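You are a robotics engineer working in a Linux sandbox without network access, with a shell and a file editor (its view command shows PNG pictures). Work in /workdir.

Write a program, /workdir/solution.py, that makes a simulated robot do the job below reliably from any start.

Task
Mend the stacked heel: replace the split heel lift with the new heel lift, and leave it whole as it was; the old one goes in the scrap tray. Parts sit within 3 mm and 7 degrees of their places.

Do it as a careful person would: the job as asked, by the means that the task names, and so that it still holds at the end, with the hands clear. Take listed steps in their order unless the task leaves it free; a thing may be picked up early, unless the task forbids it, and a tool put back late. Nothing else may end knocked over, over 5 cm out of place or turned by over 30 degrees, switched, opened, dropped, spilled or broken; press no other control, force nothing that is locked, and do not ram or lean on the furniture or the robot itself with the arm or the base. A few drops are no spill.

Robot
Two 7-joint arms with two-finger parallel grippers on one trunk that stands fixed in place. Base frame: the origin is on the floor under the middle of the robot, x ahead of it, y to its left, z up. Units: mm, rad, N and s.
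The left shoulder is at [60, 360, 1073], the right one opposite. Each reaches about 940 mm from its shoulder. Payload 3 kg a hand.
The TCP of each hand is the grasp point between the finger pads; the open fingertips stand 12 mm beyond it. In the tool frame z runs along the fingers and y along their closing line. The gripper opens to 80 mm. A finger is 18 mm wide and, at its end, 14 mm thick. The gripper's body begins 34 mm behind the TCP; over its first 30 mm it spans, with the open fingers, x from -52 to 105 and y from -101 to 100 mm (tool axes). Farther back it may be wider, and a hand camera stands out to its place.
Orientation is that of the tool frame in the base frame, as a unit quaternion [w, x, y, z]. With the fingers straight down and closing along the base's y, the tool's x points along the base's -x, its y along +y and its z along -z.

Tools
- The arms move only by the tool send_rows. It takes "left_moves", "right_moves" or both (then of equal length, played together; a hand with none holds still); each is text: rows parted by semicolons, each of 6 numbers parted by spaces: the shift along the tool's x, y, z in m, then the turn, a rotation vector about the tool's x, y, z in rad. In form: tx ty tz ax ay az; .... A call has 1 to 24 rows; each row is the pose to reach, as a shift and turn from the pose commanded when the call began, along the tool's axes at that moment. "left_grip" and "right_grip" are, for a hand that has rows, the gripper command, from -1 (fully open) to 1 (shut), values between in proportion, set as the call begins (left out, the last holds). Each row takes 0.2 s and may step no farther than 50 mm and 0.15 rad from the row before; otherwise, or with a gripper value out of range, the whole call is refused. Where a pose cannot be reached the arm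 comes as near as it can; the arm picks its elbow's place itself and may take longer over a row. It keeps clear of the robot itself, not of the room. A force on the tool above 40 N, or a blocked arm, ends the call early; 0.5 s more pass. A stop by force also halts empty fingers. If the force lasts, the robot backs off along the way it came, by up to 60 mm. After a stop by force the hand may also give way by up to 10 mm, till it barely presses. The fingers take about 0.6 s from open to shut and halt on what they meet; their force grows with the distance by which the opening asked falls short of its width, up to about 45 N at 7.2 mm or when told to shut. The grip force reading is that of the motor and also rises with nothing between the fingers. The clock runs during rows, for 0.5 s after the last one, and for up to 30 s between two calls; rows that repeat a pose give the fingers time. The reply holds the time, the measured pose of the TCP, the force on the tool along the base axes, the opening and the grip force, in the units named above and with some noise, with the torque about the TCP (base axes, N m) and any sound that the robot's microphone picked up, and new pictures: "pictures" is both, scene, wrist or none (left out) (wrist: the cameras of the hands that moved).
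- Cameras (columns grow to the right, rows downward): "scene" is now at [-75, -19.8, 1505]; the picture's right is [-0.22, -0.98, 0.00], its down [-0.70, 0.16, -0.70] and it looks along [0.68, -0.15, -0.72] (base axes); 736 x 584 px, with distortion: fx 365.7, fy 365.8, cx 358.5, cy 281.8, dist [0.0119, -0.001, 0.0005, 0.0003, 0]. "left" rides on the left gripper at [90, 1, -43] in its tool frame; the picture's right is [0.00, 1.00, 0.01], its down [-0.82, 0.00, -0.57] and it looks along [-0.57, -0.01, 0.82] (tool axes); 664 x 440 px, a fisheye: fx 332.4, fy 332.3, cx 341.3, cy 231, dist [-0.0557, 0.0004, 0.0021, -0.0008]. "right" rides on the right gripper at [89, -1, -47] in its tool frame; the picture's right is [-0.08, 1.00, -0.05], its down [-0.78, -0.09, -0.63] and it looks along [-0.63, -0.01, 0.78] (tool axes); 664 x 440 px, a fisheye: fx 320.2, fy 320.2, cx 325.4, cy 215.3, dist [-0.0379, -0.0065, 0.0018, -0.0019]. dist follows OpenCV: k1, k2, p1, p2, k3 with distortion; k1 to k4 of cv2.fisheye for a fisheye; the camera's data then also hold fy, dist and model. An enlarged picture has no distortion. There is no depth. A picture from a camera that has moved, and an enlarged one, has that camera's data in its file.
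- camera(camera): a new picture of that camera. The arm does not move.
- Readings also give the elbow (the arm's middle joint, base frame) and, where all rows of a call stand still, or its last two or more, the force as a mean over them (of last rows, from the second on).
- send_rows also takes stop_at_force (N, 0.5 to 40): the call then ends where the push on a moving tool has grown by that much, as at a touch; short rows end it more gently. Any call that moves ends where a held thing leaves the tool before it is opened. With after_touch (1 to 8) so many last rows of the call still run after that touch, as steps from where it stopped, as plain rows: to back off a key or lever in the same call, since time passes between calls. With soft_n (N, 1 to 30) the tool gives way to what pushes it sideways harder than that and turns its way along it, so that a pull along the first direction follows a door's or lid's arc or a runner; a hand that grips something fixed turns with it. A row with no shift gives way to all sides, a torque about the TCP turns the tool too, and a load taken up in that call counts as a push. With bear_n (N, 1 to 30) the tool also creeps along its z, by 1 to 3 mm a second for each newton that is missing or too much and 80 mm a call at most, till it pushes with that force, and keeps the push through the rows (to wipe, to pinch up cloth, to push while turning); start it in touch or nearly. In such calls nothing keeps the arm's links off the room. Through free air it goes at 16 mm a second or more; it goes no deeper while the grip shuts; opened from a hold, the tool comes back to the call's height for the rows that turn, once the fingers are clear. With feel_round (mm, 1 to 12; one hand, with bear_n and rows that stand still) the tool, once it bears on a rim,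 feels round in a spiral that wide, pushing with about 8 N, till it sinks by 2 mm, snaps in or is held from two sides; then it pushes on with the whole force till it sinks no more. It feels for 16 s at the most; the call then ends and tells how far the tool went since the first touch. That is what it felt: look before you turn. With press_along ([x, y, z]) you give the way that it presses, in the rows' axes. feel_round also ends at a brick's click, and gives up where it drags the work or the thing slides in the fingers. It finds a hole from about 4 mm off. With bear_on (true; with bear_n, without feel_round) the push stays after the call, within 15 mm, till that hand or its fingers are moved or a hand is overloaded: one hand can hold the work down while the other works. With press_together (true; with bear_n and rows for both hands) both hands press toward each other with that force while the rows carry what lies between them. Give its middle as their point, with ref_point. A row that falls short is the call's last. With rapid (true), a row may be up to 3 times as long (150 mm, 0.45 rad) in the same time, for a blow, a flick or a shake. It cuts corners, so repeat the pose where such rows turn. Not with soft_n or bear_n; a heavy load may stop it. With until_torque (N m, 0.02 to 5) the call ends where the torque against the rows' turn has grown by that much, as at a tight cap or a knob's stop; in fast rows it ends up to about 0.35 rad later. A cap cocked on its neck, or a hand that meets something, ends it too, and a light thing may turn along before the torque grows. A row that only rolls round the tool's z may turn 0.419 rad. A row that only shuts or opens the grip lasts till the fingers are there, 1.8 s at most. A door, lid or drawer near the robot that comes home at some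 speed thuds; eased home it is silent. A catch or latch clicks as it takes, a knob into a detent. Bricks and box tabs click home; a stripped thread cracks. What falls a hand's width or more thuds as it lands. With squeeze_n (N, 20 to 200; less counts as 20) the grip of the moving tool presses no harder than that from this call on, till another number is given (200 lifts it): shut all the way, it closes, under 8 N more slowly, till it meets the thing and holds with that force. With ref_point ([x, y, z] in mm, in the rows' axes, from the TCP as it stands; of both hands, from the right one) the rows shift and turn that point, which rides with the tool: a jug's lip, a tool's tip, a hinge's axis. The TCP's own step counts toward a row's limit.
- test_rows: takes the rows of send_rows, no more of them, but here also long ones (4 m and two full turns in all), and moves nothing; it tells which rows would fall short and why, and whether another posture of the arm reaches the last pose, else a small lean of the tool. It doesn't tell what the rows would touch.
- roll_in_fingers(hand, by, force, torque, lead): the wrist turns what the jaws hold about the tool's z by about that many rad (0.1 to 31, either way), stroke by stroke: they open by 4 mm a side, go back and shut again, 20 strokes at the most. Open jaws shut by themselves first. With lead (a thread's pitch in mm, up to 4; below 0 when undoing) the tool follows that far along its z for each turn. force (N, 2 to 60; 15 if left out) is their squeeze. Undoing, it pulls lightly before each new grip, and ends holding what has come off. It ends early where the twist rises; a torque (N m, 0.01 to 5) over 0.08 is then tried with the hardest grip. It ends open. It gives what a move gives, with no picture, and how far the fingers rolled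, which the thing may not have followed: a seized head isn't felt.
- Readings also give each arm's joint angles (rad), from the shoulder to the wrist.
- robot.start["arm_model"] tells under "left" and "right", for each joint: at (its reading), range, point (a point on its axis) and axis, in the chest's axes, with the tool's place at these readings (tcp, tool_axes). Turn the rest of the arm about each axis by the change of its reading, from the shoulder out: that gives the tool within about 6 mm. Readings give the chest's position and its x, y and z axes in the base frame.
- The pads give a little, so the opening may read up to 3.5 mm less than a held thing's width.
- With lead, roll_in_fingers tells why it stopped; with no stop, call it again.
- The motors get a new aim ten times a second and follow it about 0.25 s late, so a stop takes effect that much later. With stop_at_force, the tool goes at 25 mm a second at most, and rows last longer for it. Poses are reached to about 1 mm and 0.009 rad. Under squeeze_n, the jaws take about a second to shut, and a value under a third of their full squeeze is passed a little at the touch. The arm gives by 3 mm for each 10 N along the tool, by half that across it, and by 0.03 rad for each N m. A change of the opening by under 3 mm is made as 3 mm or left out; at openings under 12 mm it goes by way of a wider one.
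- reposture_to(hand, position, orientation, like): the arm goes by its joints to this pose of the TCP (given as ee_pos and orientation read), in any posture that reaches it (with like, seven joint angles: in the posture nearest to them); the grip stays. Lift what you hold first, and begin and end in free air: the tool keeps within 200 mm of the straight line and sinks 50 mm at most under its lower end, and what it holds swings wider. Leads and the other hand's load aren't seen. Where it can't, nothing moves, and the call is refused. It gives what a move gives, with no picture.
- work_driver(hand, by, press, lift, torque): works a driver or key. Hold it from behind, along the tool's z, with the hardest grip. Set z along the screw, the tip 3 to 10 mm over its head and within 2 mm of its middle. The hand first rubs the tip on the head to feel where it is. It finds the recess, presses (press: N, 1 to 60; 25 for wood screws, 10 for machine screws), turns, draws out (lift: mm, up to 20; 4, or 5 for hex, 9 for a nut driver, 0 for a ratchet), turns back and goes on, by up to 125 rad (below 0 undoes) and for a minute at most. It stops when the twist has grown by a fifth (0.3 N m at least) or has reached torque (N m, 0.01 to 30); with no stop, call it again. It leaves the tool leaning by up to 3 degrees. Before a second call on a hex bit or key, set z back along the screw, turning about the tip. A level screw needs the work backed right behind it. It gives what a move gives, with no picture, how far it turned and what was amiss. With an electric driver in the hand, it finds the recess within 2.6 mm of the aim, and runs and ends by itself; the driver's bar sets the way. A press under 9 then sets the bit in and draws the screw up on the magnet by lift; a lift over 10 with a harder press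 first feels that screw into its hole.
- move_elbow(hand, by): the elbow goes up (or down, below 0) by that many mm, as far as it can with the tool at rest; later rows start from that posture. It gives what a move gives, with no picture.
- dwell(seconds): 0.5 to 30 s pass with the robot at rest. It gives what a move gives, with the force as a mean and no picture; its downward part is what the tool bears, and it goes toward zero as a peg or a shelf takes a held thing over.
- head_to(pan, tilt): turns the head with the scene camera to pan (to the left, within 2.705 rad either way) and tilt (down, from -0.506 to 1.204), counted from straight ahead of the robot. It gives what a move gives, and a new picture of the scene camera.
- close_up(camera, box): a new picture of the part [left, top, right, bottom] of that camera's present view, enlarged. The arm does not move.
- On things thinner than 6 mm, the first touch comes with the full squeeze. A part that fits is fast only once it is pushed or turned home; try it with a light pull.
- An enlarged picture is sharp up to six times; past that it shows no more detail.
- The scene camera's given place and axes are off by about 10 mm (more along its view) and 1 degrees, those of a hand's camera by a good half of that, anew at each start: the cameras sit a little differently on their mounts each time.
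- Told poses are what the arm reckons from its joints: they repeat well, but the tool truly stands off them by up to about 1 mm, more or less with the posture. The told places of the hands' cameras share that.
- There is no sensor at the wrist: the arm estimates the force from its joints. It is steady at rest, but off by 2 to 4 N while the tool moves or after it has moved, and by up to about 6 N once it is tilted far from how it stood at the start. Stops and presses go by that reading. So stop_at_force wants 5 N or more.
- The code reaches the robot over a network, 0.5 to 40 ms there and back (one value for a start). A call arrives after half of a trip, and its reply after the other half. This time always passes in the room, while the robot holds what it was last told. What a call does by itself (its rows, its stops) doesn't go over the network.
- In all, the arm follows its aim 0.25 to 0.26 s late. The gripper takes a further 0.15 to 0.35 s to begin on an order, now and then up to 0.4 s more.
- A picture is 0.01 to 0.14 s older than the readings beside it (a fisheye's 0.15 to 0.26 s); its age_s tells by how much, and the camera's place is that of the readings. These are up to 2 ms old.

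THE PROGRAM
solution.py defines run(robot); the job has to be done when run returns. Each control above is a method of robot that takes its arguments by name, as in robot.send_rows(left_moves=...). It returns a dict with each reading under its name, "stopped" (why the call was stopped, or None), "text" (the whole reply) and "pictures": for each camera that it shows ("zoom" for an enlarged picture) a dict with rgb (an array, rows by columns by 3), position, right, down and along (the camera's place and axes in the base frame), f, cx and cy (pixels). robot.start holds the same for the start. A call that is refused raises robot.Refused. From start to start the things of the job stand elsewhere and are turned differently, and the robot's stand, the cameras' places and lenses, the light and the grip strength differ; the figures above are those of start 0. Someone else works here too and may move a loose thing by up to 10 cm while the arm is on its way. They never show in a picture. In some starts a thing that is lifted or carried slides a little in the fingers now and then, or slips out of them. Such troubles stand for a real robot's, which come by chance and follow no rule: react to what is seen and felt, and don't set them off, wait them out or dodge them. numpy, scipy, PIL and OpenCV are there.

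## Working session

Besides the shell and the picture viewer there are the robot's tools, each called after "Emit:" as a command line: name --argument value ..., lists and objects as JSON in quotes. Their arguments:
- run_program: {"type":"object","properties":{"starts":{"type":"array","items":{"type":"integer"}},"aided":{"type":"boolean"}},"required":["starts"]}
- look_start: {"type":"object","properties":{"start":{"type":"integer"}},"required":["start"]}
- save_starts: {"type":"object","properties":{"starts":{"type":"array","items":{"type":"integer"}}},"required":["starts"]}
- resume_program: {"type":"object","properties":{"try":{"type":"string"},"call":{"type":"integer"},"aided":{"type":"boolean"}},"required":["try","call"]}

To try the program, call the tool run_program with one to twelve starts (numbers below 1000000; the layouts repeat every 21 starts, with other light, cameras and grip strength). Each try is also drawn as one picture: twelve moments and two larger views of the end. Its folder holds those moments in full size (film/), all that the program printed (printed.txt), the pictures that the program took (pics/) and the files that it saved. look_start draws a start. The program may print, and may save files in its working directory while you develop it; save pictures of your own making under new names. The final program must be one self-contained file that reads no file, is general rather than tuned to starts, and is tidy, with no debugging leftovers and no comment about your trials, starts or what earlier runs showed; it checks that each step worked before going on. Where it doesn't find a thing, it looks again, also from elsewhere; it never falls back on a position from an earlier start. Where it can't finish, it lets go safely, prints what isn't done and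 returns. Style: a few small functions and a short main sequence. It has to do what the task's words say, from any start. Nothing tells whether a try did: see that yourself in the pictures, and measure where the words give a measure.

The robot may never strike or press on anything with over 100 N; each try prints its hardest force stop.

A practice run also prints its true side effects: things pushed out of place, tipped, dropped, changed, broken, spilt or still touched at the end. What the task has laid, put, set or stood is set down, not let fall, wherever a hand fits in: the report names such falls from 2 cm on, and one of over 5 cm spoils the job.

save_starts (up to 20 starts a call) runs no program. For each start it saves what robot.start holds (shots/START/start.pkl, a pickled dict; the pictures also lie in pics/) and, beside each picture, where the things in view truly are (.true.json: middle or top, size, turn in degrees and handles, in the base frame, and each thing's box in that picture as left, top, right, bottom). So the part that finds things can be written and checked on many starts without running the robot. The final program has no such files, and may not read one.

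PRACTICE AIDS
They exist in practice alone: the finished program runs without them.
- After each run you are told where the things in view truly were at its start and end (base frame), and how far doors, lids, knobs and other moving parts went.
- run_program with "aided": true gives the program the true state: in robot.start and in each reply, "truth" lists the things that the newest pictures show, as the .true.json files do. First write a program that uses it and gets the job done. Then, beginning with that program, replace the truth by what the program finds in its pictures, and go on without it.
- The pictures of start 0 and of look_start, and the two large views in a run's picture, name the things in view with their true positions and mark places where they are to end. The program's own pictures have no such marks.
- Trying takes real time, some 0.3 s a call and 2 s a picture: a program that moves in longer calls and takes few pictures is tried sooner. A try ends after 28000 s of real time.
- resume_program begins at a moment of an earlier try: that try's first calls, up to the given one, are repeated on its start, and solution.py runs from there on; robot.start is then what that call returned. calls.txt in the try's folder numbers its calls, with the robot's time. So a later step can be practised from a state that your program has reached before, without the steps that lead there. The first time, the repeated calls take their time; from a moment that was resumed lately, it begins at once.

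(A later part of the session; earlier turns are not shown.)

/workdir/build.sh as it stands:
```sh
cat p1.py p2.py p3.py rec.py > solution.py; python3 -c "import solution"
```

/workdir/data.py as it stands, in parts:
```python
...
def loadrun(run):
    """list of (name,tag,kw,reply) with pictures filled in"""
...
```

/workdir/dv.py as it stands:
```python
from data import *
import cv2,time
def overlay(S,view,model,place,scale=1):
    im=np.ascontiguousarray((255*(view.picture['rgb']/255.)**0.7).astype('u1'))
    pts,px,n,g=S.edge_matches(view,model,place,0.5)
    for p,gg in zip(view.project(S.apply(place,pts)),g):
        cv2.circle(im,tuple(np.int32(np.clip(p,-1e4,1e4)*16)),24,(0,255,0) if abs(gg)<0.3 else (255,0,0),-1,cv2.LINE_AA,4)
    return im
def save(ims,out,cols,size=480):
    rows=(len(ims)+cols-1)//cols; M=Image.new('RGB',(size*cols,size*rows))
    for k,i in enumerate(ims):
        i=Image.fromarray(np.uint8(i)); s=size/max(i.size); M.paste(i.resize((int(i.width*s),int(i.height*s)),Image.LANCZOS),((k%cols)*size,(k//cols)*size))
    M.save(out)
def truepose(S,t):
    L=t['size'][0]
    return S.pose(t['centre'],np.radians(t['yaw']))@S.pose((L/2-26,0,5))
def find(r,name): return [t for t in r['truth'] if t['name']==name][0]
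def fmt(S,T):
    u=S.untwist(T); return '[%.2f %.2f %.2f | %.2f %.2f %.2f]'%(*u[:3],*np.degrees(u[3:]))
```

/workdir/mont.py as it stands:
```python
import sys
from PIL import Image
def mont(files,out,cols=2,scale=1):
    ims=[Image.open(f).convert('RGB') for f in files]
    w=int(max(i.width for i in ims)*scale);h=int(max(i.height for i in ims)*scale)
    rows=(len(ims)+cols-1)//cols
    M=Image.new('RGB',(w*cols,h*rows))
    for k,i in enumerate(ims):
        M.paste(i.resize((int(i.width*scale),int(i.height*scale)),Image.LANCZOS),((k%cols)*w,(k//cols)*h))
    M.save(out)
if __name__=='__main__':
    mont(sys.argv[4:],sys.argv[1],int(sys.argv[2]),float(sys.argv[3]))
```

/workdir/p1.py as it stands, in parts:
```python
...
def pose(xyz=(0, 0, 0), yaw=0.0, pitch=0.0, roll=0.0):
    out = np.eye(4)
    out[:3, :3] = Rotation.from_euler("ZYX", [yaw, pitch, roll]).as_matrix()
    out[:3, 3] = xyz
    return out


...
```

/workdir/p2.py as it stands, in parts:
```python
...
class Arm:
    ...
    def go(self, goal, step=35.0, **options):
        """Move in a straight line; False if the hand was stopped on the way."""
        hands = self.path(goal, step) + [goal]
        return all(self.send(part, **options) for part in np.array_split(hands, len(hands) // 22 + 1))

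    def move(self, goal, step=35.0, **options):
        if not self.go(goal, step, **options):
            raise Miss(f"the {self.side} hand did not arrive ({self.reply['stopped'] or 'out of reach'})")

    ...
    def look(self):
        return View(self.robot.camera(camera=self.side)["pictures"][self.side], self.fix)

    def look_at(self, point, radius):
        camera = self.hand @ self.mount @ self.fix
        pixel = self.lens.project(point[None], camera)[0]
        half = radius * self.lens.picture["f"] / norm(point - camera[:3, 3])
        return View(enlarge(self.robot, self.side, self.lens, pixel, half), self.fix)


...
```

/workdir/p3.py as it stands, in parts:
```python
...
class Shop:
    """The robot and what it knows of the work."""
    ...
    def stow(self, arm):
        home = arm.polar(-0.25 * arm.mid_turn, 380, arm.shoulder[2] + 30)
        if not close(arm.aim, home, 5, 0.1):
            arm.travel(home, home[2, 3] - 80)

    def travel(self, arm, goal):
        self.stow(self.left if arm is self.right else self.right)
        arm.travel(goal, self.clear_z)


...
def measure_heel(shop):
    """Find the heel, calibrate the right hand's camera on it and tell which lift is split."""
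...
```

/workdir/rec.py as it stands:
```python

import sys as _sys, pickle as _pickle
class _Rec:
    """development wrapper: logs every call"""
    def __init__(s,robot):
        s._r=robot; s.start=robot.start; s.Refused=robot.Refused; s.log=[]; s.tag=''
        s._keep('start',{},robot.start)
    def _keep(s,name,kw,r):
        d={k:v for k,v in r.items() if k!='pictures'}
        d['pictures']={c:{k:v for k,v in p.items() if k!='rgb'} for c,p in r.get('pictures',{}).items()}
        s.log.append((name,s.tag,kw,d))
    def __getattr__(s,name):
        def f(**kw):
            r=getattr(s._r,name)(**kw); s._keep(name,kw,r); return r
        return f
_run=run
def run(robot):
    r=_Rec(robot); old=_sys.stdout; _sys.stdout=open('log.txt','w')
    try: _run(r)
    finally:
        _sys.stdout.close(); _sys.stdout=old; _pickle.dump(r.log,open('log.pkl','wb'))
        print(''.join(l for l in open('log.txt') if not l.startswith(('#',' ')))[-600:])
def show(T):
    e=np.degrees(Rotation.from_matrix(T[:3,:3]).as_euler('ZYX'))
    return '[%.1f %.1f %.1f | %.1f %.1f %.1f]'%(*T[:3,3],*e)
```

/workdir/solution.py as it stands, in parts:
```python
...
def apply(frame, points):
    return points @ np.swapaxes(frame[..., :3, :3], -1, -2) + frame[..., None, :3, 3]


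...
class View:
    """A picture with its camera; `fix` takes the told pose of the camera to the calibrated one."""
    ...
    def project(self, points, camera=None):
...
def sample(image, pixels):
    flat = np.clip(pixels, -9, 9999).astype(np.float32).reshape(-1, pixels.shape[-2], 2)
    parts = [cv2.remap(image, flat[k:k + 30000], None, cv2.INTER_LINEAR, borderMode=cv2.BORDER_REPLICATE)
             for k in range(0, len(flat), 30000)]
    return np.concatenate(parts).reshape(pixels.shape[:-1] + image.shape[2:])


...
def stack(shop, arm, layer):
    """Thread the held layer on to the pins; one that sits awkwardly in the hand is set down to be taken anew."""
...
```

```bash
cd /workdir && cat runs/008_start0/log.txt | cut -c1-170 | sed -n 37,200p
```

```text
# right 75.6 [722.5 -251.8 936.0 | -90.0 0.0 0.0] -> [722.6 -251.3 936.1 | -89.8 -0.2 -0.0] [-2.1, -0.2, 0.5] 80.0 0.0  
# right 77.0 [722.5 -251.8 936.0 | -90.0 0.0 0.0] -> [722.5 -251.5 936.2 | -89.8 -0.2 -0.0] [-2.2, -0.3, 0.5] 80.0 0.1  
# again rubber tip 0.91 0.97 [722.5 -249.1 873.1 | -90.2 0.0 0.0]
#   warmth rubber tip 0.005 [-1.  1.]
# right 80.3 [722.5 -252.1 876.1 | -90.2 0.0 0.0] -> [722.3 -251.8 876.2 | -89.8 -0.2 -0.0] [-1.8, 0.1, 1.2] 80.0 0.2  
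# right 82.2 [722.5 -252.1 876.1 | -90.2 0.0 0.0] -> [722.4 -251.8 876.2 | -90.1 -0.2 0.0] [-1.7, -0.4, 0.8] 46.4 43.9  
# right 84.2 [722.5 -252.1 891.1 | -90.2 0.0 0.0] -> [722.4 -251.7 890.9 | -90.1 -0.2 0.0] [-0.8, -0.1, 0.2] 45.4 39.7  
# right 85.9 [722.5 -252.1 926.1 | -90.2 0.0 0.0] -> [722.8 -252.1 925.9 | -90.1 -0.2 0.0] [-1.7, 0.8, -0.2] 45.4 39.9  
# in hand rubber tip 0.91 [2.5 0.0 7.0 | 0.1 -0.2 -0.3] was [2.7 -0.1 3.1 | 0.1 -0.2 0.0]
# spot 457 5.179242561054611 [607.5 -178.8 728.0 | -67.6 0.0 0.0]
# right 87.6 [722.5 -252.1 933.0 | -90.2 0.0 0.0] -> [722.8 -252.3 933.0 | -90.1 -0.2 0.0] [-1.8, 0.5, -0.2] 45.4 39.6  
# right 89.2 [608.4 -181.1 933.0 | -67.6 -0.2 -0.3] -> [608.5 -181.1 932.8 | -67.4 -0.3 -0.4] [-1.1, 1.6, 0.4] 45.4 39.7  
# right 92.6 [608.4 -181.1 865.0 | -67.6 -0.2 -0.3] -> [608.6 -181.3 864.3 | -67.6 -0.3 -0.4] [-2.5, 0.3, 0.3] 45.4 39.9  
# room 67.0820393249937
# in hand rubber tip 0.86 [2.5 -0.0 6.9 | 0.1 -0.4 -0.2] was [2.5 0.0 7.0 | 0.1 -0.2 -0.3]
# right 97.6 [608.4 -181.1 764.9 | -67.5 -0.4 -0.2] -> [609.1 -181.6 764.7 | -67.6 -0.6 -0.1] [-1.2, -0.5, 1.9] 45.4 39.9  
# right 99.8 [608.4 -181.1 739.9 | -67.5 -0.4 -0.2] -> [608.8 -181.6 739.5 | -67.6 -0.6 -0.1] [-1.4, 0.0, 1.2] 45.4 39.8  
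# right 101.5 [608.4 -181.1 733.4 | -67.5 -0.4 -0.2] -> [608.8 -181.4 734.5 | -67.4 -0.5 -0.2] [-2.2, -2.7, 6.2] 45.4 39.4  
# right 102.4 [608.8 -181.4 734.5 | -67.4 -0.5 -0.2] -> [608.8 -181.4 734.6 | -67.6 -0.5 -0.2] [-1.3, -2.3, 4.9] 45.4 39.4  
# right 104.1 [608.8 -181.4 734.5 | -67.4 -0.5 -0.2] -> [608.9 -181.3 733.9 | -67.6 -0.5 -0.2] [-0.7, -0.9, 1.2] 80.0 0.1  
# right 105.8 [608.8 -181.4 799.5 | -67.4 -0.5 -0.2] -> [609.0 -181.3 799.3 | -67.6 -0.5 -0.2] [-2.2, 0.0, -0.1] 80.0 0.1  
# again rubber tip 0.94 1.0 [607.6 -178.7 728.1 | -67.5 0.0 0.0]
#   warmth rubber tip 0.009 [-0.08  0.09]
# right 108.0 [608.8 -181.4 933.0 | -67.4 -0.5 -0.2] -> [609.0 -181.2 932.2 | -67.6 -0.5 -0.2] [-1.1, 0.9, -1.7] 80.0 0.0  
# right 109.5 [722.5 -251.8 933.0 | -90.0 0.0 0.0] -> [722.8 -252.2 932.4 | -90.0 -0.2 -0.1] [-1.4, 0.6, 1.3] 80.0 0.0  
# right 110.5 [722.5 -251.8 926.0 | -90.0 0.0 0.0] -> [723.0 -251.7 925.7 | -89.9 -0.2 -0.1] [-0.8, 0.9, 0.6] 80.0 0.2  
# right 111.9 [722.5 -251.8 926.0 | -90.0 0.0 0.0] -> [723.0 -251.8 925.8 | -89.9 -0.2 -0.1] [-0.7, 0.9, 0.6] 80.0 0.1  
# again lift 4 0.85 0.86 [722.6 -248.8 863.0 | -90.2 0.0 0.0]
#   warmth lift 4 0.105 [-1.  1.]
# right 115.2 [722.6 -251.8 866.0 | -90.2 0.0 0.0] -> [722.7 -251.1 865.6 | -89.9 -0.2 -0.1] [-0.2, -0.2, 0.8] 80.0 0.1  
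# right 117.1 [722.6 -251.8 866.0 | -90.2 0.0 0.0] -> [722.7 -251.1 865.7 | -89.9 -0.2 -0.1] [-0.2, -0.2, 0.9] 48.8 44.9  
# right 119.0 [722.6 -251.8 881.0 | -90.2 0.0 0.0] -> [722.6 -251.2 880.8 | -89.9 -0.2 -0.1] [-0.6, 0.9, -1.7] 48.8 44.9  
# right 120.8 [722.6 -251.8 916.0 | -90.2 0.0 0.0] -> [722.6 -251.7 916.0 | -89.9 -0.2 -0.1] [-0.9, -0.5, -1.2] 48.8 44.9  
# in hand lift 4 0.87 [2.0 -0.1 3.4 | 0.2 -0.4 -0.0] was [2.3 0.1 2.7 | 0.2 -0.2 -0.1]
# spot 289 12.243769587768437 [592.5 -328.8 728.0 | 3.3 0.0 0.0]
# right 121.8 [722.6 -251.8 933.0 | -90.2 0.0 0.0] -> [722.8 -251.9 932.8 | -89.9 -0.2 -0.1] [-1.2, 0.6, -0.4] 48.8 45.1  
# right 124.9 [594.4 -328.7 933.0 | 3.6 -0.4 -0.0] -> [594.8 -328.8 932.6 | 3.3 -0.4 -0.5] [-0.7, 0.8, 1.3] 48.8 44.9  
# right 128.6 [594.4 -328.7 861.4 | 3.6 -0.4 -0.0] -> [594.5 -328.5 861.4 | 3.7 -0.5 -0.1] [-1.8, -1.0, 1.0] 48.8 45.4  
# room 52.5
# in hand lift 4 0.9 [2.0 -0.1 3.4 | 0.2 -0.3 0.1] was [2.0 -0.1 3.4 | 0.2 -0.4 -0.0]
# right 133.5 [594.4 -328.8 761.4 | 3.6 -0.3 0.1] -> [594.9 -329.0 761.5 | 3.7 -0.6 -0.1] [-0.9, 0.6, 1.6] 48.8 45.3  
# right 135.7 [594.4 -328.8 736.4 | 3.6 -0.3 0.1] -> [595.4 -329.0 735.9 | 3.7 -0.6 -0.1] [-0.7, -0.1, 0.5] 48.8 44.7  
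# right 137.4 [594.4 -328.8 729.9 | 3.6 -0.3 0.1] -> [595.5 -329.1 731.2 | 3.7 -0.6 -0.0] [-1.1, 0.8, 2.3] 48.8 44.9  
# right 138.3 [595.5 -329.1 731.2 | 3.7 -0.6 -0.0] -> [596.4 -329.5 731.2 | 3.7 -0.6 -0.1] [-2.4, 1.6, 1.8] 48.8 45.0  
# right 140.0 [595.5 -329.1 731.2 | 3.7 -0.6 -0.0] -> [596.4 -329.5 731.2 | 3.7 -0.6 -0.1] [-2.5, 1.5, 1.6] 80.0 0.1  
# right 141.8 [595.5 -329.1 796.2 | 3.7 -0.6 -0.0] -> [595.9 -329.3 796.4 | 3.7 -0.6 -0.1] [-1.1, -0.2, 0.1] 80.0 0.1  
# again lift 4 0.9 0.93 [594.4 -329.5 727.7 | 3.4 0.0 0.0]
#   warmth lift 4 0.122 [0.   0.21]
# right 143.9 [595.5 -329.1 933.0 | 3.7 -0.6 -0.0] -> [596.1 -329.3 933.2 | 3.7 -0.6 -0.1] [-1.4, -0.3, -0.5] 80.0 0.0  
# right 147.0 [722.5 -251.8 933.0 | -90.0 0.0 0.0] -> [723.1 -251.5 933.1 | -90.1 -0.1 0.2] [-1.5, -0.2, 0.4] 80.0 0.1  
# right 148.4 [722.5 -251.8 916.0 | -90.0 0.0 0.0] -> [722.7 -251.7 916.0 | -90.0 -0.0 0.2] [-2.2, 0.3, 1.5] 80.0 0.1  
# right 149.8 [722.5 -251.8 916.0 | -90.0 0.0 0.0] -> [722.7 -251.7 915.9 | -90.0 -0.1 0.2] [-2.3, 0.4, 1.5] 80.0 0.1  
# again lift 3 0.8 0.82 [722.8 -249.0 852.6 | -90.1 0.0 0.0]
#   warmth lift 3 0.429 [-1.  1.]
# right 153.3 [722.8 -252.0 855.6 | -90.1 0.0 0.0] -> [723.0 -251.9 855.7 | -90.0 -0.0 0.2] [-1.2, -0.7, 1.8] 80.0 0.0  
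# right 155.2 [722.8 -252.0 855.6 | -90.1 0.0 0.0] -> [722.8 -252.0 855.7 | -90.0 -0.1 0.1] [-1.7, -1.0, 1.2] 51.7 45.5  
# right 157.2 [722.8 -252.0 870.6 | -90.1 0.0 0.0] -> [722.7 -252.1 870.4 | -90.0 -0.1 0.2] [-2.3, -0.2, -0.8] 51.7 44.7  
# right 158.9 [722.8 -252.0 905.6 | -90.1 0.0 0.0] -> [723.2 -252.0 905.3 | -90.0 -0.1 0.1] [-1.4, 0.3, -0.8] 51.7 45.0  
# in hand lift 3 0.9 [2.4 -0.1 3.1 | 0.1 -0.2 0.2] was [3.0 -0.0 3.1 | 0.1 -0.1 0.1]
# spot 205 30.39700795914552 [592.5 -598.8 728.0 | -67.1 0.0 0.0]
# right 160.2 [722.8 -252.0 933.0 | -90.1 0.0 0.0] -> [723.0 -251.3 932.8 | -90.0 -0.1 0.1] [-1.3, -1.7, 0.3] 51.7 45.1  
# right 163.2 [593.3 -601.1 933.0 | -67.0 -0.2 0.2] -> [594.3 -600.8 933.5 | -67.2 -0.5 0.2] [-1.5, 1.5, -0.3] 51.7 44.5  
# right 166.8 [593.3 -601.1 861.1 | -67.0 -0.2 0.2] -> [594.5 -601.0 861.7 | -67.2 -0.5 0.2] [-3.1, -0.4, 1.9] 51.7 44.8  
# room 50.0
# in hand lift 3 0.88 [2.4 -0.1 3.2 | 0.1 -0.2 0.2] was [2.4 -0.1 3.1 | 0.1 -0.2 0.2]
# right 171.9 [593.3 -601.0 761.2 | -67.1 -0.2 0.2] -> [594.5 -601.9 761.1 | -67.2 -0.5 0.2] [-1.1, -0.4, 0.7] 51.7 45.2  
# right 174.0 [593.3 -601.0 736.2 | -67.1 -0.2 0.2] -> [594.8 -601.5 736.9 | -67.2 -0.5 0.2] [-1.1, 0.7, 0.7] 51.7 44.8  
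# right 175.7 [593.3 -601.0 729.7 | -67.1 -0.2 0.2] -> [595.3 -601.4 731.0 | -67.2 -0.5 0.2] [-2.1, 0.0, 2.6] 51.7 45.1  
# right 176.7 [595.3 -601.4 731.0 | -67.2 -0.5 0.2] -> [597.0 -601.9 731.5 | -67.2 -0.5 0.2] [-2.9, 0.9, -0.1] 51.7 44.9  
# right 178.4 [595.3 -601.4 731.0 | -67.2 -0.5 0.2] -> [597.0 -601.9 731.5 | -67.2 -0.5 0.2] [-3.0, 0.8, 0.2] 79.6 0.0  
# right 180.1 [595.3 -601.4 796.0 | -67.2 -0.5 0.2] -> [596.4 -601.5 796.9 | -67.2 -0.6 0.1] [-2.2, -0.9, 0.8] 79.6 0.2  
# again lift 3 0.89 0.93 [596.1 -599.5 727.6 | -67.2 0.0 0.0]
#   warmth lift 3 0.418 [0.26 0.59]
# right 182.3 [595.3 -601.4 933.0 | -67.2 -0.5 0.2] -> [596.0 -601.5 933.1 | -67.2 -0.5 0.2] [-1.0, -1.5, 0.3] 79.6 0.1  
# right 185.2 [722.5 -251.8 933.0 | -90.0 0.0 0.0] -> [723.0 -251.5 932.6 | -89.8 0.0 0.0] [-1.7, -0.3, 0.9] 79.6 0.1  
# right 187.0 [722.5 -251.8 906.0 | -90.0 0.0 0.0] -> [723.0 -251.7 905.6 | -89.8 0.0 0.0] [-1.6, 0.1, 0.8] 79.6 0.0  
# right 188.3 [722.5 -251.8 906.0 | -90.0 0.0 0.0] -> [723.0 -251.6 905.7 | -89.8 -0.0 0.2] [-1.7, 0.1, 0.8] 79.6 0.1  
# again split lift 0.81 0.71 [722.9 -249.3 842.8 | -90.2 0.0 0.0]
#   warmth split lift 0.036 [-1.  1.]
# right 191.9 [722.8 -252.3 845.8 | -90.2 0.0 0.0] -> [723.2 -252.6 845.5 | -89.8 0.0 0.0] [-1.1, -0.4, 1.2] 79.6 0.1  
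# right 193.7 [722.8 -252.3 845.8 | -90.2 0.0 0.0] -> [722.8 -252.7 845.5 | -90.2 0.0 0.0] [-1.4, -0.6, 2.1] 54.0 45.1  
# right 195.6 [722.8 -252.3 860.8 | -90.2 0.0 0.0] -> [722.9 -252.5 859.9 | -90.2 0.0 0.0] [-2.3, -0.5, 0.5] 54.0 44.7  
# right 197.3 [722.8 -252.3 895.8 | -90.2 0.0 0.0] -> [723.2 -252.3 895.6 | -90.2 0.0 0.0] [-1.9, -0.5, 0.0] 54.0 45.0  
# in hand split lift 0.89 [3.0 -0.0 2.8 | -0.1 -0.1 -0.1] was [3.4 -0.0 2.7 | 0.1 0.0 -0.0]
# tray pose 1.9562500732723347 [657.9 -10.9 734.9 | -35.4 0.0 0.0]
# right 198.7 [722.8 -252.3 933.0 | -90.2 0.0 0.0] -> [723.1 -252.5 932.6 | -90.2 0.0 0.0] [-2.0, 0.1, 0.0] 54.0 44.6  
# right 201.0 [657.9 -10.9 933.0 | -35.4 0.0 0.0] -> [657.8 -10.4 931.8 | -35.6 -0.0 0.3] [-0.8, -0.4, 0.6] 54.0 45.1  
# right 202.1 [657.9 -10.9 924.9 | -35.4 0.0 0.0] -> [658.0 -10.8 923.9 | -35.3 -0.1 -0.2] [-1.5, 0.7, 0.0] 54.0 44.7  
# tray 0.97 1.0 [655.0 -8.8 744.0 | 65.0 0.0 0.0]
# tray pose 0.7193231983803123 [655.8 -7.1 734.9 | -22.9 0.0 0.0]
# right 208.6 [655.8 -7.1 834.9 | -22.9 0.0 0.0] -> [656.4 -7.1 833.6 | -22.7 -0.1 -0.3] [-1.9, -0.6, 0.0] 54.0 45.1  
# tray 0.88 0.98 [655.0 -6.3 744.0 | 65.0 0.0 0.0]
# in hand split lift 0.85 [3.1 0.0 2.8 | 0.0 -0.2 -0.0] was [3.0 -0.0 2.8 | -0.1 -0.1 -0.1]
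# tray pose 0.0031536551688038372 [653.5 -5.8 734.9 | -23.0 0.0 0.0]
# right 214.0 [653.5 -5.8 774.9 | -23.0 0.0 0.0] -> [653.6 -6.5 773.5 | -22.7 -0.0 -0.2] [-3.2, 0.6, 1.0] 54.0 44.6  
# right 216.6 [653.5 -5.8 741.4 | -23.0 0.0 0.0] -> [653.6 -6.3 740.5 | -22.7 -0.1 -0.3] [-1.5, -0.5, 0.9] 54.0 45.4  
# right 218.3 [653.5 -5.8 734.9 | -23.0 0.0 0.0] -> [653.9 -6.1 734.3 | -22.7 -0.0 -0.2] [-1.3, 0.3, 1.0] 54.0 44.9  
# right 219.2 [653.9 -6.1 734.3 | -22.7 -0.0 -0.2] -> [654.0 -6.0 734.3 | -22.7 -0.0 -0.2] [-0.8, 0.6, 2.6] 54.0 45.1  
# right 220.9 [653.9 -6.1 734.3 | -22.7 -0.0 -0.2] -> [653.8 -6.0 733.8 | -22.7 -0.0 -0.1] [-2.0, 1.1, 2.3] 63.1 0.1  
# right 222.7 [653.9 -6.1 799.3 | -22.7 -0.0 -0.2] -> [653.8 -6.1 798.3 | -22.7 -0.0 -0.2] [-2.0, -0.2, 1.1] 63.1 0.0  
# again split lift 0.86 0.96 [650.5 -4.5 731.5 | -22.6 0.0 0.0]
#   warmth split lift 0.028 [-0.05  0.12]
# grip 14.0 0.0 right [3.0 0.0 3.0 | 0.0 0.0 0.0]
# right 224.8 [653.9 -6.1 933.0 | -22.7 -0.0 -0.2] -> [654.0 -5.7 932.0 | -22.7 -0.0 -0.2] [-0.5, -0.4, 0.0] 63.1 0.0  
# right 227.7 [640.4 -259.1 933.0 | 69.5 -0.0 -0.1] -> [640.6 -259.3 932.1 | 69.9 0.1 -0.2] [-1.2, -0.1, 1.2] 63.1 0.1  
# right 230.7 [628.0 -491.0 933.0 | 154.1 0.0 0.0] -> [629.0 -491.1 933.4 | 154.1 0.2 0.1] [-0.7, 0.7, -0.6] 63.1 0.0  
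# right 236.4 [628.0 -491.0 808.1 | 154.1 0.0 0.0] -> [628.3 -491.6 811.1 | 154.3 0.5 -0.5] [-1.0, 0.6, 0.7] 63.1 0.1 stopped in row 14 (right hand): the force on the too
Trying again: the right hand did not arrive (stopped in row 14 (right hand): the force on the tool changed by as much as was asked; the commanded pose now lies on the row
# right 238.2 [628.3 -491.6 811.1 | 154.3 0.5 -0.5] -> [628.3 -491.6 811.3 | 154.3 0.5 -0.5] [-1.1, 0.3, 1.0] 80.0 0.0  
# right 240.7 [628.3 -491.6 933.0 | 154.3 0.5 -0.5] -> [628.7 -491.0 933.1 | 154.3 0.6 -0.4] [-1.5, 0.1, -0.5] 80.0 0.1  
# left 241.6 [432.8 434.3 1103.0 | 11.3 0.0 0.0] -> [433.2 433.7 1103.6 | 11.1 -0.0 0.1] [3.0, 0.1, -0.9] 80.0 0.0  
# right 244.3 [671.6 -365.4 1001.1 | 78.5 10.7 -0.2] -> [671.2 -364.5 1001.5 | 78.3 10.8 -0.2] [-0.9, -1.0, -0.1] 80.0 0.1  
# right 247.1 [711.0 -250.7 1063.0 | 9.5 20.1 0.0] -> [710.8 -249.9 1062.8 | 9.4 19.9 -0.3] [-2.3, 1.3, -1.0] 80.0 0.1  
# cand 0.8 [631.1 -498.9 735.0 | 155.0 0.0 0.0]
#   warmth new lift 0.299 [0.15 1.  ]
# cand fit 0.75 [630.6 -492.6 744.9 | 154.1 0.0 0.0]
#   warmth new lift 0.237 [0.15 1.  ]
# grip 13.0 0.0 right [3.0 0.0 3.0 | 0.0 0.0 0.0]
# right 253.3 [667.5 -376.7 994.9 | 85.2 9.5 0.0] -> [667.8 -376.1 995.8 | 85.4 9.8 0.0] [-1.3, 0.7, -0.4] 80.0 0.0  
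# right 256.1 [627.9 -491.3 933.0 | 154.1 0.0 0.0] -> [628.4 -491.5 933.6 | 154.1 0.2 -0.1] [-1.9, 0.5, 0.4] 80.0 0.1  
# right 261.8 [627.9 -491.3 807.9 | 154.1 0.0 0.0] -> [627.9 -491.9 808.8 | 154.2 0.3 -0.2] [-2.4, -1.4, 2.3] 80.0 0.1  
# right 263.1 [627.9 -491.3 807.9 | 154.1 0.0 0.0] -> [628.0 -491.9 808.8 | 154.2 0.3 -0.2] [-2.6, -1.7, 1.8] 80.0 0.1  
# again new lift 0.87 0.91 [632.4 -492.8 741.9 | 154.0 0.0 0.0]
#   warmth new lift 0.231 [0.15 1.  ]
# right 264.4 [629.7 -491.4 744.9 | 154.0 0.0 0.0] -> [628.0 -490.9 804.3 | 154.3 0.4 -0.4] [-4.0, -1.2, -0.1] 80.0 0.1 stopped in row 3 (right hand): the force on the to
Trying again: the right hand did not arrive (stopped in row 3 (right hand): the force on the tool changed by as much as was asked; the commanded pose now lies on the row'
# right 266.9 [628.0 -490.9 933.0 | 154.3 0.4 -0.4] -> [630.1 -490.1 932.8 | 154.0 0.2 -0.2] [-1.7, 0.7, 0.5] 80.0 0.0  
# left 267.8 [432.8 434.3 1103.0 | 11.3 0.0 0.0] -> [433.2 433.6 1103.6 | 11.1 -0.0 0.1] [0.7, -0.7, -0.2] 80.0 0.0  
# right 271.6 [676.8 -365.9 940.7 | 28.2 0.2 -0.2] -> [679.1 -365.4 939.1 | 27.9 0.9 -0.1] [-1.2, -0.1, 0.3] 80.0 0.1  
# right 275.3 [722.5 -248.8 948.0 | -90.0 0.0 0.0] -> [725.3 -248.3 945.3 | -90.3 -0.4 -0.6] [-1.2, -1.1, -0.4] 80.0 0.1  
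# again new lift 0.52 0.29 [723.2 -244.1 842.0 | -89.2 0.0 0.0]
# right 279.3 [711.0 -250.7 1063.0 | 9.5 20.1 0.0] -> [714.5 -249.7 1060.2 | 9.2 20.7 -0.2] [-2.0, 0.4, 1.6] 80.0 0.1  
Trying again: the right hand did not arrive (out of reach)
# right 280.2 [711.0 -250.7 1063.0 | 9.5 20.1 0.0] -> [714.6 -249.8 1060.6 | 9.1 20.7 -0.2] [-1.8, 0.7, 1.1] 80.0 0.0  
# left 281.1 [432.8 434.3 1103.0 | 11.3 0.0 0.0] -> [433.2 433.7 1103.6 | 11.1 -0.0 0.1] [1.3, 1.1, -2.4] 80.0 0.0  
# right 284.9 [722.5 -248.8 948.0 | -90.0 0.0 0.0] -> [725.4 -248.7 945.2 | -90.4 -0.2 -0.3] [-1.2, 0.3, 0.3] 80.0 0.0  
Trying again: the right hand did not arrive (out of reach)
# right 285.8 [722.5 -248.8 948.0 | -90.0 0.0 0.0] -> [725.4 -248.7 945.2 | -90.3 -0.2 -0.3] [-1.2, 0.4, 0.2] 80.0 0.1  
# left 286.7 [432.8 434.3 1103.0 | 11.3 0.0 0.0] -> [433.2 433.7 1103.6 | 11.1 -0.0 0.1] [-0.2, 1.3, 1.4] 80.0 0.0  
Not done: could not stack the new lift
# right 288.1 [722.5 -248.8 1023.0 | -90.0 0.0 0.0] -> [725.4 -248.6 1020.5 | -90.3 -0.2 -0.3] [-1.2, -0.5, 0.6] 80.0 0.0  
# right 291.0 [432.8 -433.9 1103.0 | -11.3 0.0 0.0] -> [435.7 -431.8 1104.1 | -11.4 0.2 -0.6] [-1.1, -0.4, -0.5] 80.0 0.0  
```

View /workdir/runs/008_start0/film.png

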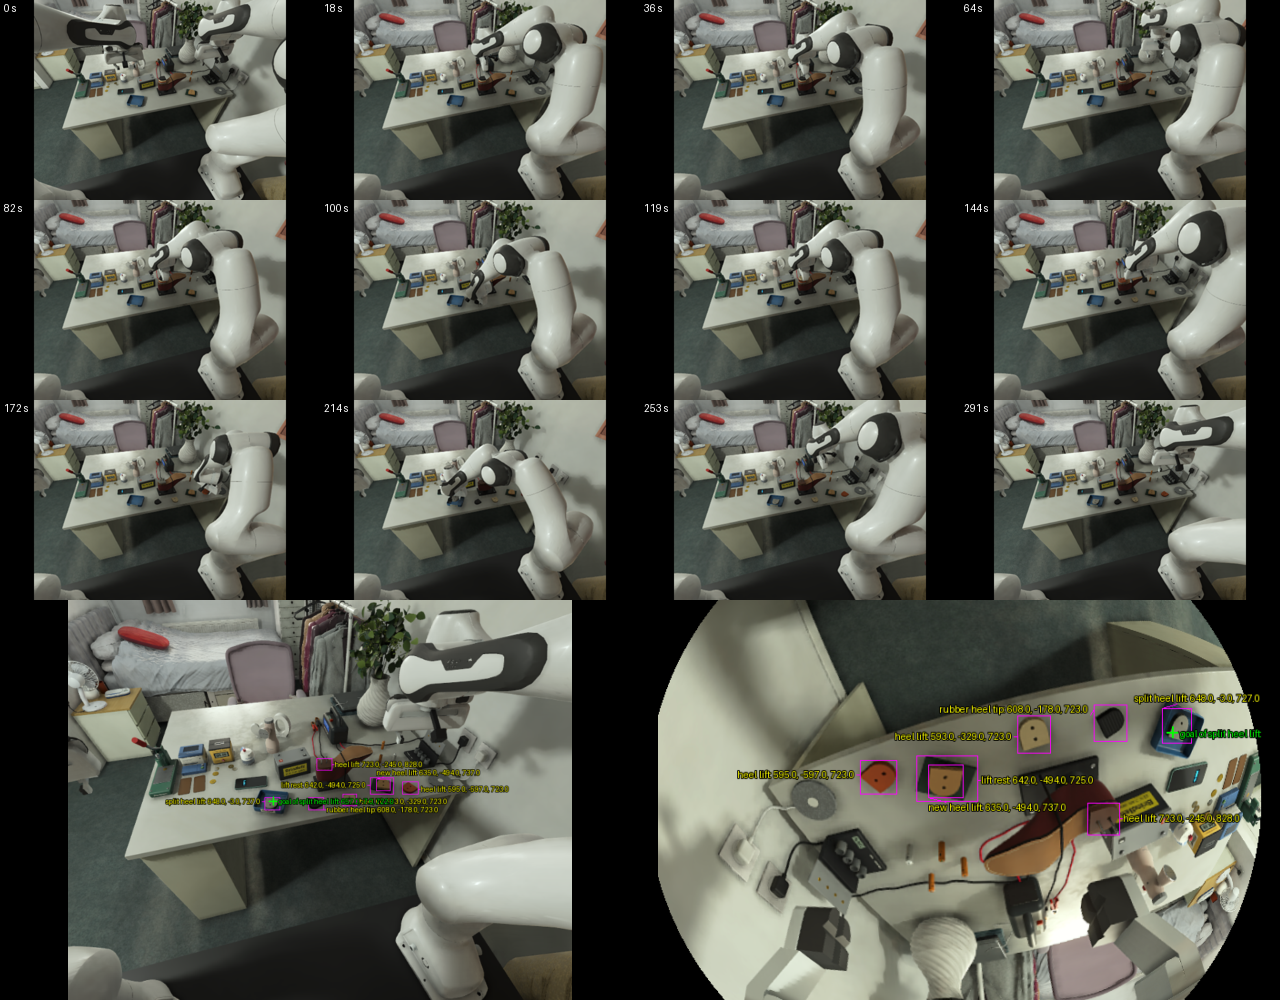

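```bash
cd /workdir
cat > e2.py <<'E'

def run(robot):
    shop = Shop(robot)
    measure_heel(shop)
    r, l = shop.right, shop.left
    import pickle
    pickle.dump((r.fix, shop.heel), open('fix.pkl','wb'))
    # side views of the shoe
    for x, y, z, yaw, pitch in ((100,-130,-10,np.pi/2,-0.75),(200,-130,-10,np.pi/2,-0.75),(120,40,170,np.pi/2,0.55)):
        shop.travel(r, shop.heel @ pose((x,y,z),yaw,pitch)); r.look()
    # the hand seen by the other camera
    shop.travel(r, pose((520,-120,1050),0))
    l.move(pose((500,130,1080),-np.pi/2,-0.95))
    for yaw in (0,0.785,1.571,2.356,3.14):
        r.move(pose((520,-120,1050),yaw)); l.look_at(np.array([520,-120,1120.]),140)
E
cat p1.py p2.py p3.py e2.py rec.py > solution.py
```

```text
(no output)
```

Emit:
run_program --starts '[0]' --aided true

```text
start 0: the program crashed; ended at 68 s after 32 calls; force stops 0; side effects: none; picture: runs/009_start0/film.png
truly, at the start (base frame, mm): heel lift middle [723.0, -245.0, 828.0], turned -90.0 degrees; new heel lift middle [635.0, -494.0, 737.0], turned 154.0 degrees; heel lift middle [723.0, -247.0, 848.0], turned -90.0 degrees; heel lift middle [723.0, -248.0, 858.0], turned -90.0 degrees; rubber heel tip middle [723.0, -249.0, 868.0], turned -90.0 degrees; split heel lift middle [723.0, -246.0, 838.0], turned -90.0 degrees; heel scrap top [657.0, -7.0, 722.0], turned -113.0 degrees; scrap tray middle [657.0, -7.0, 731.0], turned -113.0 degrees; lift rest middle [642.0, -494.0, 725.0], turned -124.0 degrees
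truly, at the end (base frame, mm): heel lift middle [723.0, -245.0, 828.0], turned -90.0 degrees; new heel lift middle [635.0, -494.0, 737.0], turned 154.0 degrees; heel lift middle [723.0, -247.0, 848.0], turned -90.0 degrees; heel lift middle [723.0, -248.0, 858.0], turned -90.0 degrees; rubber heel tip middle [723.0, -249.0, 868.0], turned -90.0 degrees; split heel lift middle [723.0, -246.0, 838.0], turned -90.0 degrees; heel scrap top [657.0, -7.0, 722.0], turned -113.0 degrees; rechargeable cell middle [798.0, -552.0, 743.0], turned -83.0 degrees; rechargeable cell middle [865.0, -522.0, 743.0], turned -69.0 degrees; lift rest middle [642.0, -494.0, 725.0], turned -124.0 degrees; red lead middle [923.0, -348.0, 721.0]; scooter battery middle [839.0, -130.0, 769.0], turned -83.0 degrees; battery charger switch middle [1063.0, -381.0, 829.0], slid to 0.0 (shut 0.0, open 14.0); black lead middle [959.0, -352.0, 721.0]; rechargeable cell middle [785.0, -619.0, 743.0], turned -76.0 degrees; rechargeable cell middle [900.0, -612.0, 743.0], turned -134.0 degrees
truly, parts that move: bobble remover power slides from 0 (shut) to 14 (open) mm: 0 at the start, 0 to 0 on the way, 0 at the end; battery charger switch slides from 0 (shut) to 14 (open) mm: 0 at the start, 0 to 0 on the way, 0 at the end; cell charger lid turns from 0 (shut) to 105 (open) degrees: 97.7 at the start, 97.7 to 97.7 on the way, 97.7 at the end

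Traceback (most recent call last):
  File "solution.py", line 1040, in run
    try: _run(r)
         ~~~~^^^
  File "solution.py", line 1016, in run
    shop.travel(r, shop.heel @ pose((x,y,z),yaw,pitch)); r.look()
    ~~~~~~~~~~~^^^^^^^^^^^^^^^^^^^^^^^^^^^^^^^^^^^^^^^^
  File "solution.py", line 599, in travel
    arm.travel(goal, self.clear_z)
    ~~~~~~~~~~^^^^^^^^^^^^^^^^^^^^
  File "solution.py", line 520, in travel
    self.move(raised(goal, max(clear_z - goal[2, 3], 0)))
    ~~~~~~~~~^^^^^^^^^^^^^^^^^^^^^^^^^^^^^^^^^^^^^^^^^^^^
  File "solution.py", line 511, in move
    raise Miss(f"the {self.side} hand did not arrive ({self.reply['stopped'] or 'out of reach'})")
<run_path>.Miss: the right hand did not arrive (out of reach)
```

```bash
cd /workdir && tail -7 runs/009_start0/log.txt | cut -c1-200; ls runs/009_start0/pics | tail -4; wc -l p1.py p2.py p3.py
python3 - <<'E'
s=open('e2.py').read()
s=s.replace("((100,-130,-10,np.pi/2,-0.75),(200,-130,-10,np.pi/2,-0.75),(120,40,170,np.pi/2,0.55))","((120,40,170,np.pi/2,0.55),(220,-130,10,np.pi/2,-0.3))")
s=s.replace("l.move(","l.go(").replace("r.move(","r.go(")
open('e2.py','w').write(s)
E
cat p1.py p2.py p3.py e2.py rec.py > solution.py
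```

```text
# right 53.7 [593.3 -350.1 933.0 | 0.6 -43.0 0.0] -> [593.0 -350.2 933.1 | 0.8 -43.1 -0.6] [-0.5, -1.4, -0.7] 80.0 0.1  
# right 57.2 [593.3 -350.1 863.0 | 0.6 -43.0 0.0] -> [593.3 -349.8 862.9 | 0.8 -43.1 -0.6] [-1.3, -0.4, 2.3] 80.0 0.0  
# right 58.6 [593.3 -350.1 933.0 | 0.6 -43.0 0.0] -> [593.4 -350.2 932.8 | 0.8 -43.1 -0.6] [0.4, -1.8, 0.7] 80.0 0.0  
# right 60.0 [594.3 -450.0 933.0 | 0.6 -43.0 0.0] -> [593.9 -450.3 932.9 | 0.8 -43.0 -0.4] [-1.2, -0.9, -0.3] 80.0 0.1  
# right 63.6 [594.3 -450.0 863.0 | 0.6 -43.0 0.0] -> [594.4 -449.8 863.2 | 0.8 -43.1 -0.4] [-0.9, 0.3, 1.2] 80.0 0.0  
# right 64.9 [594.3 -450.0 933.0 | 0.6 -43.0 0.0] -> [594.7 -449.7 933.4 | 0.9 -43.0 -0.3] [-0.5, -0.6, 0.2] 80.0 0.1  
# right 68.4 [763.5 -368.3 1043.0 | 0.6 31.5 0.0] -> [747.3 -375.7 1032.6 | 0.7 24.4 -0.1] [-1.4, 0.0, 0.2] 80.0 0.0  
034_right.json
034_right.png
039_right.json
039_right.png
  368 p1.py
  178 p2.py
  460 p3.py
 1006 total
```

Emit:
run_program --starts '[0]' --aided true

```text
start 0: the program crashed; ended at 53 s after 24 calls; force stops 0; side effects: none; picture: runs/010_start0/film.png
truly, at the start (base frame, mm): heel lift middle [723.0, -245.0, 828.0], turned -90.0 degrees; new heel lift middle [635.0, -494.0, 737.0], turned 154.0 degrees; heel lift middle [723.0, -247.0, 848.0], turned -90.0 degrees; heel lift middle [723.0, -248.0, 858.0], turned -90.0 degrees; rubber heel tip middle [723.0, -249.0, 868.0], turned -90.0 degrees; split heel lift middle [723.0, -246.0, 838.0], turned -90.0 degrees; heel scrap top [657.0, -7.0, 722.0], turned -113.0 degrees; scrap tray middle [657.0, -7.0, 731.0], turned -113.0 degrees; lift rest middle [642.0, -494.0, 725.0], turned -124.0 degrees
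truly, at the end (base frame, mm): heel lift middle [723.0, -245.0, 828.0], turned -90.0 degrees; new heel lift middle [635.0, -494.0, 737.0], turned 154.0 degrees; heel lift middle [723.0, -247.0, 848.0], turned -90.0 degrees; heel lift middle [723.0, -248.0, 858.0], turned -90.0 degrees; rubber heel tip middle [723.0, -249.0, 868.0], turned -90.0 degrees; split heel lift middle [723.0, -246.0, 838.0], turned -90.0 degrees; heel scrap top [657.0, -7.0, 722.0], turned -113.0 degrees; red lead middle [923.0, -348.0, 721.0]; scooter battery middle [839.0, -130.0, 769.0], turned -83.0 degrees; rechargeable cell middle [865.0, -522.0, 743.0], turned -69.0 degrees; rechargeable cell middle [798.0, -552.0, 743.0], turned -83.0 degrees; lift rest middle [642.0, -494.0, 725.0], turned -124.0 degrees; black lead middle [959.0, -352.0, 721.0]; battery charger switch middle [1063.0, -381.0, 829.0], slid to 0.0 (shut 0.0, open 14.0); rechargeable cell middle [785.0, -619.0, 743.0], turned -76.0 degrees; rechargeable cell middle [900.0, -612.0, 743.0], turned -134.0 degrees
truly, parts that move: bobble remover power slides from 0 (shut) to 14 (open) mm: 0 at the start, 0 to 0 on the way, 0 at the end; battery charger switch slides from 0 (shut) to 14 (open) mm: 0 at the start, 0 to 0 on the way, 0 at the end

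Traceback (most recent call last):
  File "solution.py", line 1040, in run
    try: _run(r)
         ~~~~^^^
  File "solution.py", line 1016, in run
    shop.travel(r, shop.heel @ pose((x,y,z),yaw,pitch)); r.look()
    ~~~~~~~~~~~^^^^^^^^^^^^^^^^^^^^^^^^^^^^^^^^^^^^^^^^
  File "solution.py", line 599, in travel
    arm.travel(goal, self.clear_z)
    ~~~~~~~~~~^^^^^^^^^^^^^^^^^^^^
  File "solution.py", line 520, in travel
    self.move(raised(goal, max(clear_z - goal[2, 3], 0)))
    ~~~~~~~~~^^^^^^^^^^^^^^^^^^^^^^^^^^^^^^^^^^^^^^^^^^^^
  File "solution.py", line 511, in move
    raise Miss(f"the {self.side} hand did not arrive ({self.reply['stopped'] or 'out of reach'})")
<run_path>.Miss: the right hand did not arrive (out of reach)
```

```bash
cd /workdir && cat > e2.py <<'E'

def run(robot):
    shop = Shop(robot)
    r, l = shop.right, shop.left
    shop.stow(l)
    r.go(pose((450,-120,1050),0))
    l.go(pose((450,130,1080),-np.pi/2,-0.95))
    for yaw in (0,0.785,1.571,2.356,3.14,-1.2):
        r.go(pose((450,-120,1050),yaw)); l.look_at(np.array([450,-120,1120.]),140)
E
cat p1.py p2.py p3.py e2.py rec.py > solution.py; python3 mont.py v/a.png 2 1 runs/009_start0/pics/03[49]_right.png
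```

```text
(no output)
```

Emit:
run_program --starts '[0]' --aided true

```text
start 0: the program ran to its end; ended at 28 s after 16 calls; force stops 0; side effects: none; picture: runs/011_start0/film.png
truly, at the start (base frame, mm): heel lift middle [723.0, -245.0, 828.0], turned -90.0 degrees; new heel lift middle [635.0, -494.0, 737.0], turned 154.0 degrees; heel lift middle [723.0, -247.0, 848.0], turned -90.0 degrees; heel lift middle [723.0, -248.0, 858.0], turned -90.0 degrees; rubber heel tip middle [723.0, -249.0, 868.0], turned -90.0 degrees; split heel lift middle [723.0, -246.0, 838.0], turned -90.0 degrees; heel scrap top [657.0, -7.0, 722.0], turned -113.0 degrees; scrap tray middle [657.0, -7.0, 731.0], turned -113.0 degrees; lift rest middle [642.0, -494.0, 725.0], turned -124.0 degrees
truly, at the end (base frame, mm): heel lift middle [723.0, -245.0, 828.0], turned -90.0 degrees; new heel lift middle [635.0, -494.0, 737.0], turned 154.0 degrees; heel lift middle [723.0, -247.0, 848.0], turned -90.0 degrees; heel lift middle [723.0, -248.0, 858.0], turned -90.0 degrees; rubber heel tip middle [723.0, -249.0, 868.0], turned -90.0 degrees; split heel lift middle [723.0, -246.0, 838.0], turned -90.0 degrees; heel scrap top [657.0, -7.0, 722.0], turned -113.0 degrees; scrap tray middle [657.0, -7.0, 731.0], turned -113.0 degrees
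```

View /workdir/v/a.png

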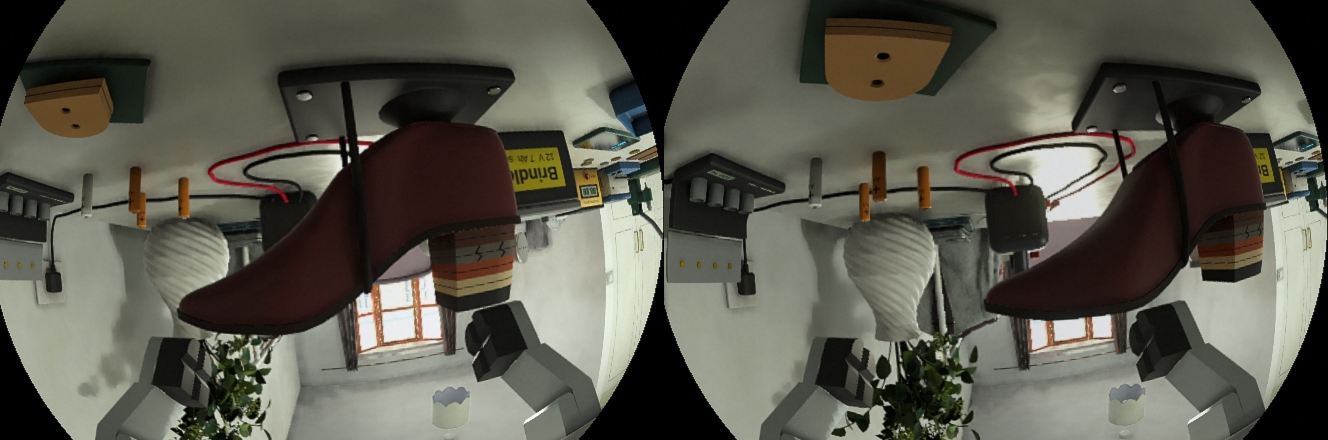

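```bash
cd /workdir && sh build.sh && python3 mont.py v/a.png 3 0.7 runs/011_start0/pics/*zoom.png && cat > t7.py <<'E'
import solution as S, pickle
from dv import *
from scipy.optimize import least_squares
fix,heel=pickle.load(open('runs/009_start0/fix.pkl','rb'))
log=loadrun('runs/009_start0')
vs=[S.View(r['pictures']['right'],fix) for n,t,kw,r in log if n=='camera']
for name,px in (('toe',[(179,308),(985-664,304)]),('plate corner',[(279,73),(1103-664,63)]),('plate corner2',[(514,68),(1260-664,83)])):
    r=least_squares(lambda p:np.concatenate([v.project(S.apply(heel,p[None]))[0]-q for v,q in zip(vs,px)]),[100,0,-50.])
    print(name,r.x.round(1),r.fun.round(1))
ims=[]
for v in vs:
    X,Z=np.meshgrid(np.arange(-80,260,0.5),np.arange(30,-160,-0.5))
    for y in (0,):
        P=np.stack([X,0*X+y,Z],-1)
        im=S.sample(v.picture['rgb'],v.project(S.apply(heel,P))); im=(255*(im/255.)**.6).astype('u1')
        im[(X%50==0)|(Z%50==0)]=(0,255,0); ims.append(im)
log=loadrun('runs/008_start0')
v=[S.View(r['pictures']['right'],fix) for n,t,kw,r in log if n=='camera']
for v in (v[0],v[3]):
    X,Y=np.meshgrid(np.arange(-80,260,0.5),np.arange(95,-95,-0.5))
    im=S.sample(v.picture['rgb'],v.project(S.apply(heel,np.stack([X,Y,0*X-3],-1)))); im=(255*(im/255.)**.6).astype('u1')
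    im[(X%50==0)|(Y%50==0)]=(0,255,0); ims.append(im)
Image.fromarray(np.vstack([np.hstack(ims[:2]),np.hstack(ims[2:])])).save('v/b.png')
E
python3 t7.py
```

```text
toe [208.9  -7.4 -15.5] [-0.   0.6 -0.  -0.6]
plate corner [ 120.6  -48.6 -153.7] [-0.1 -0.8 -0.   0.8]
plate corner2 [ -38.   -49.8 -155. ] [ 0.  -0.4 -0.1  0.4]
```

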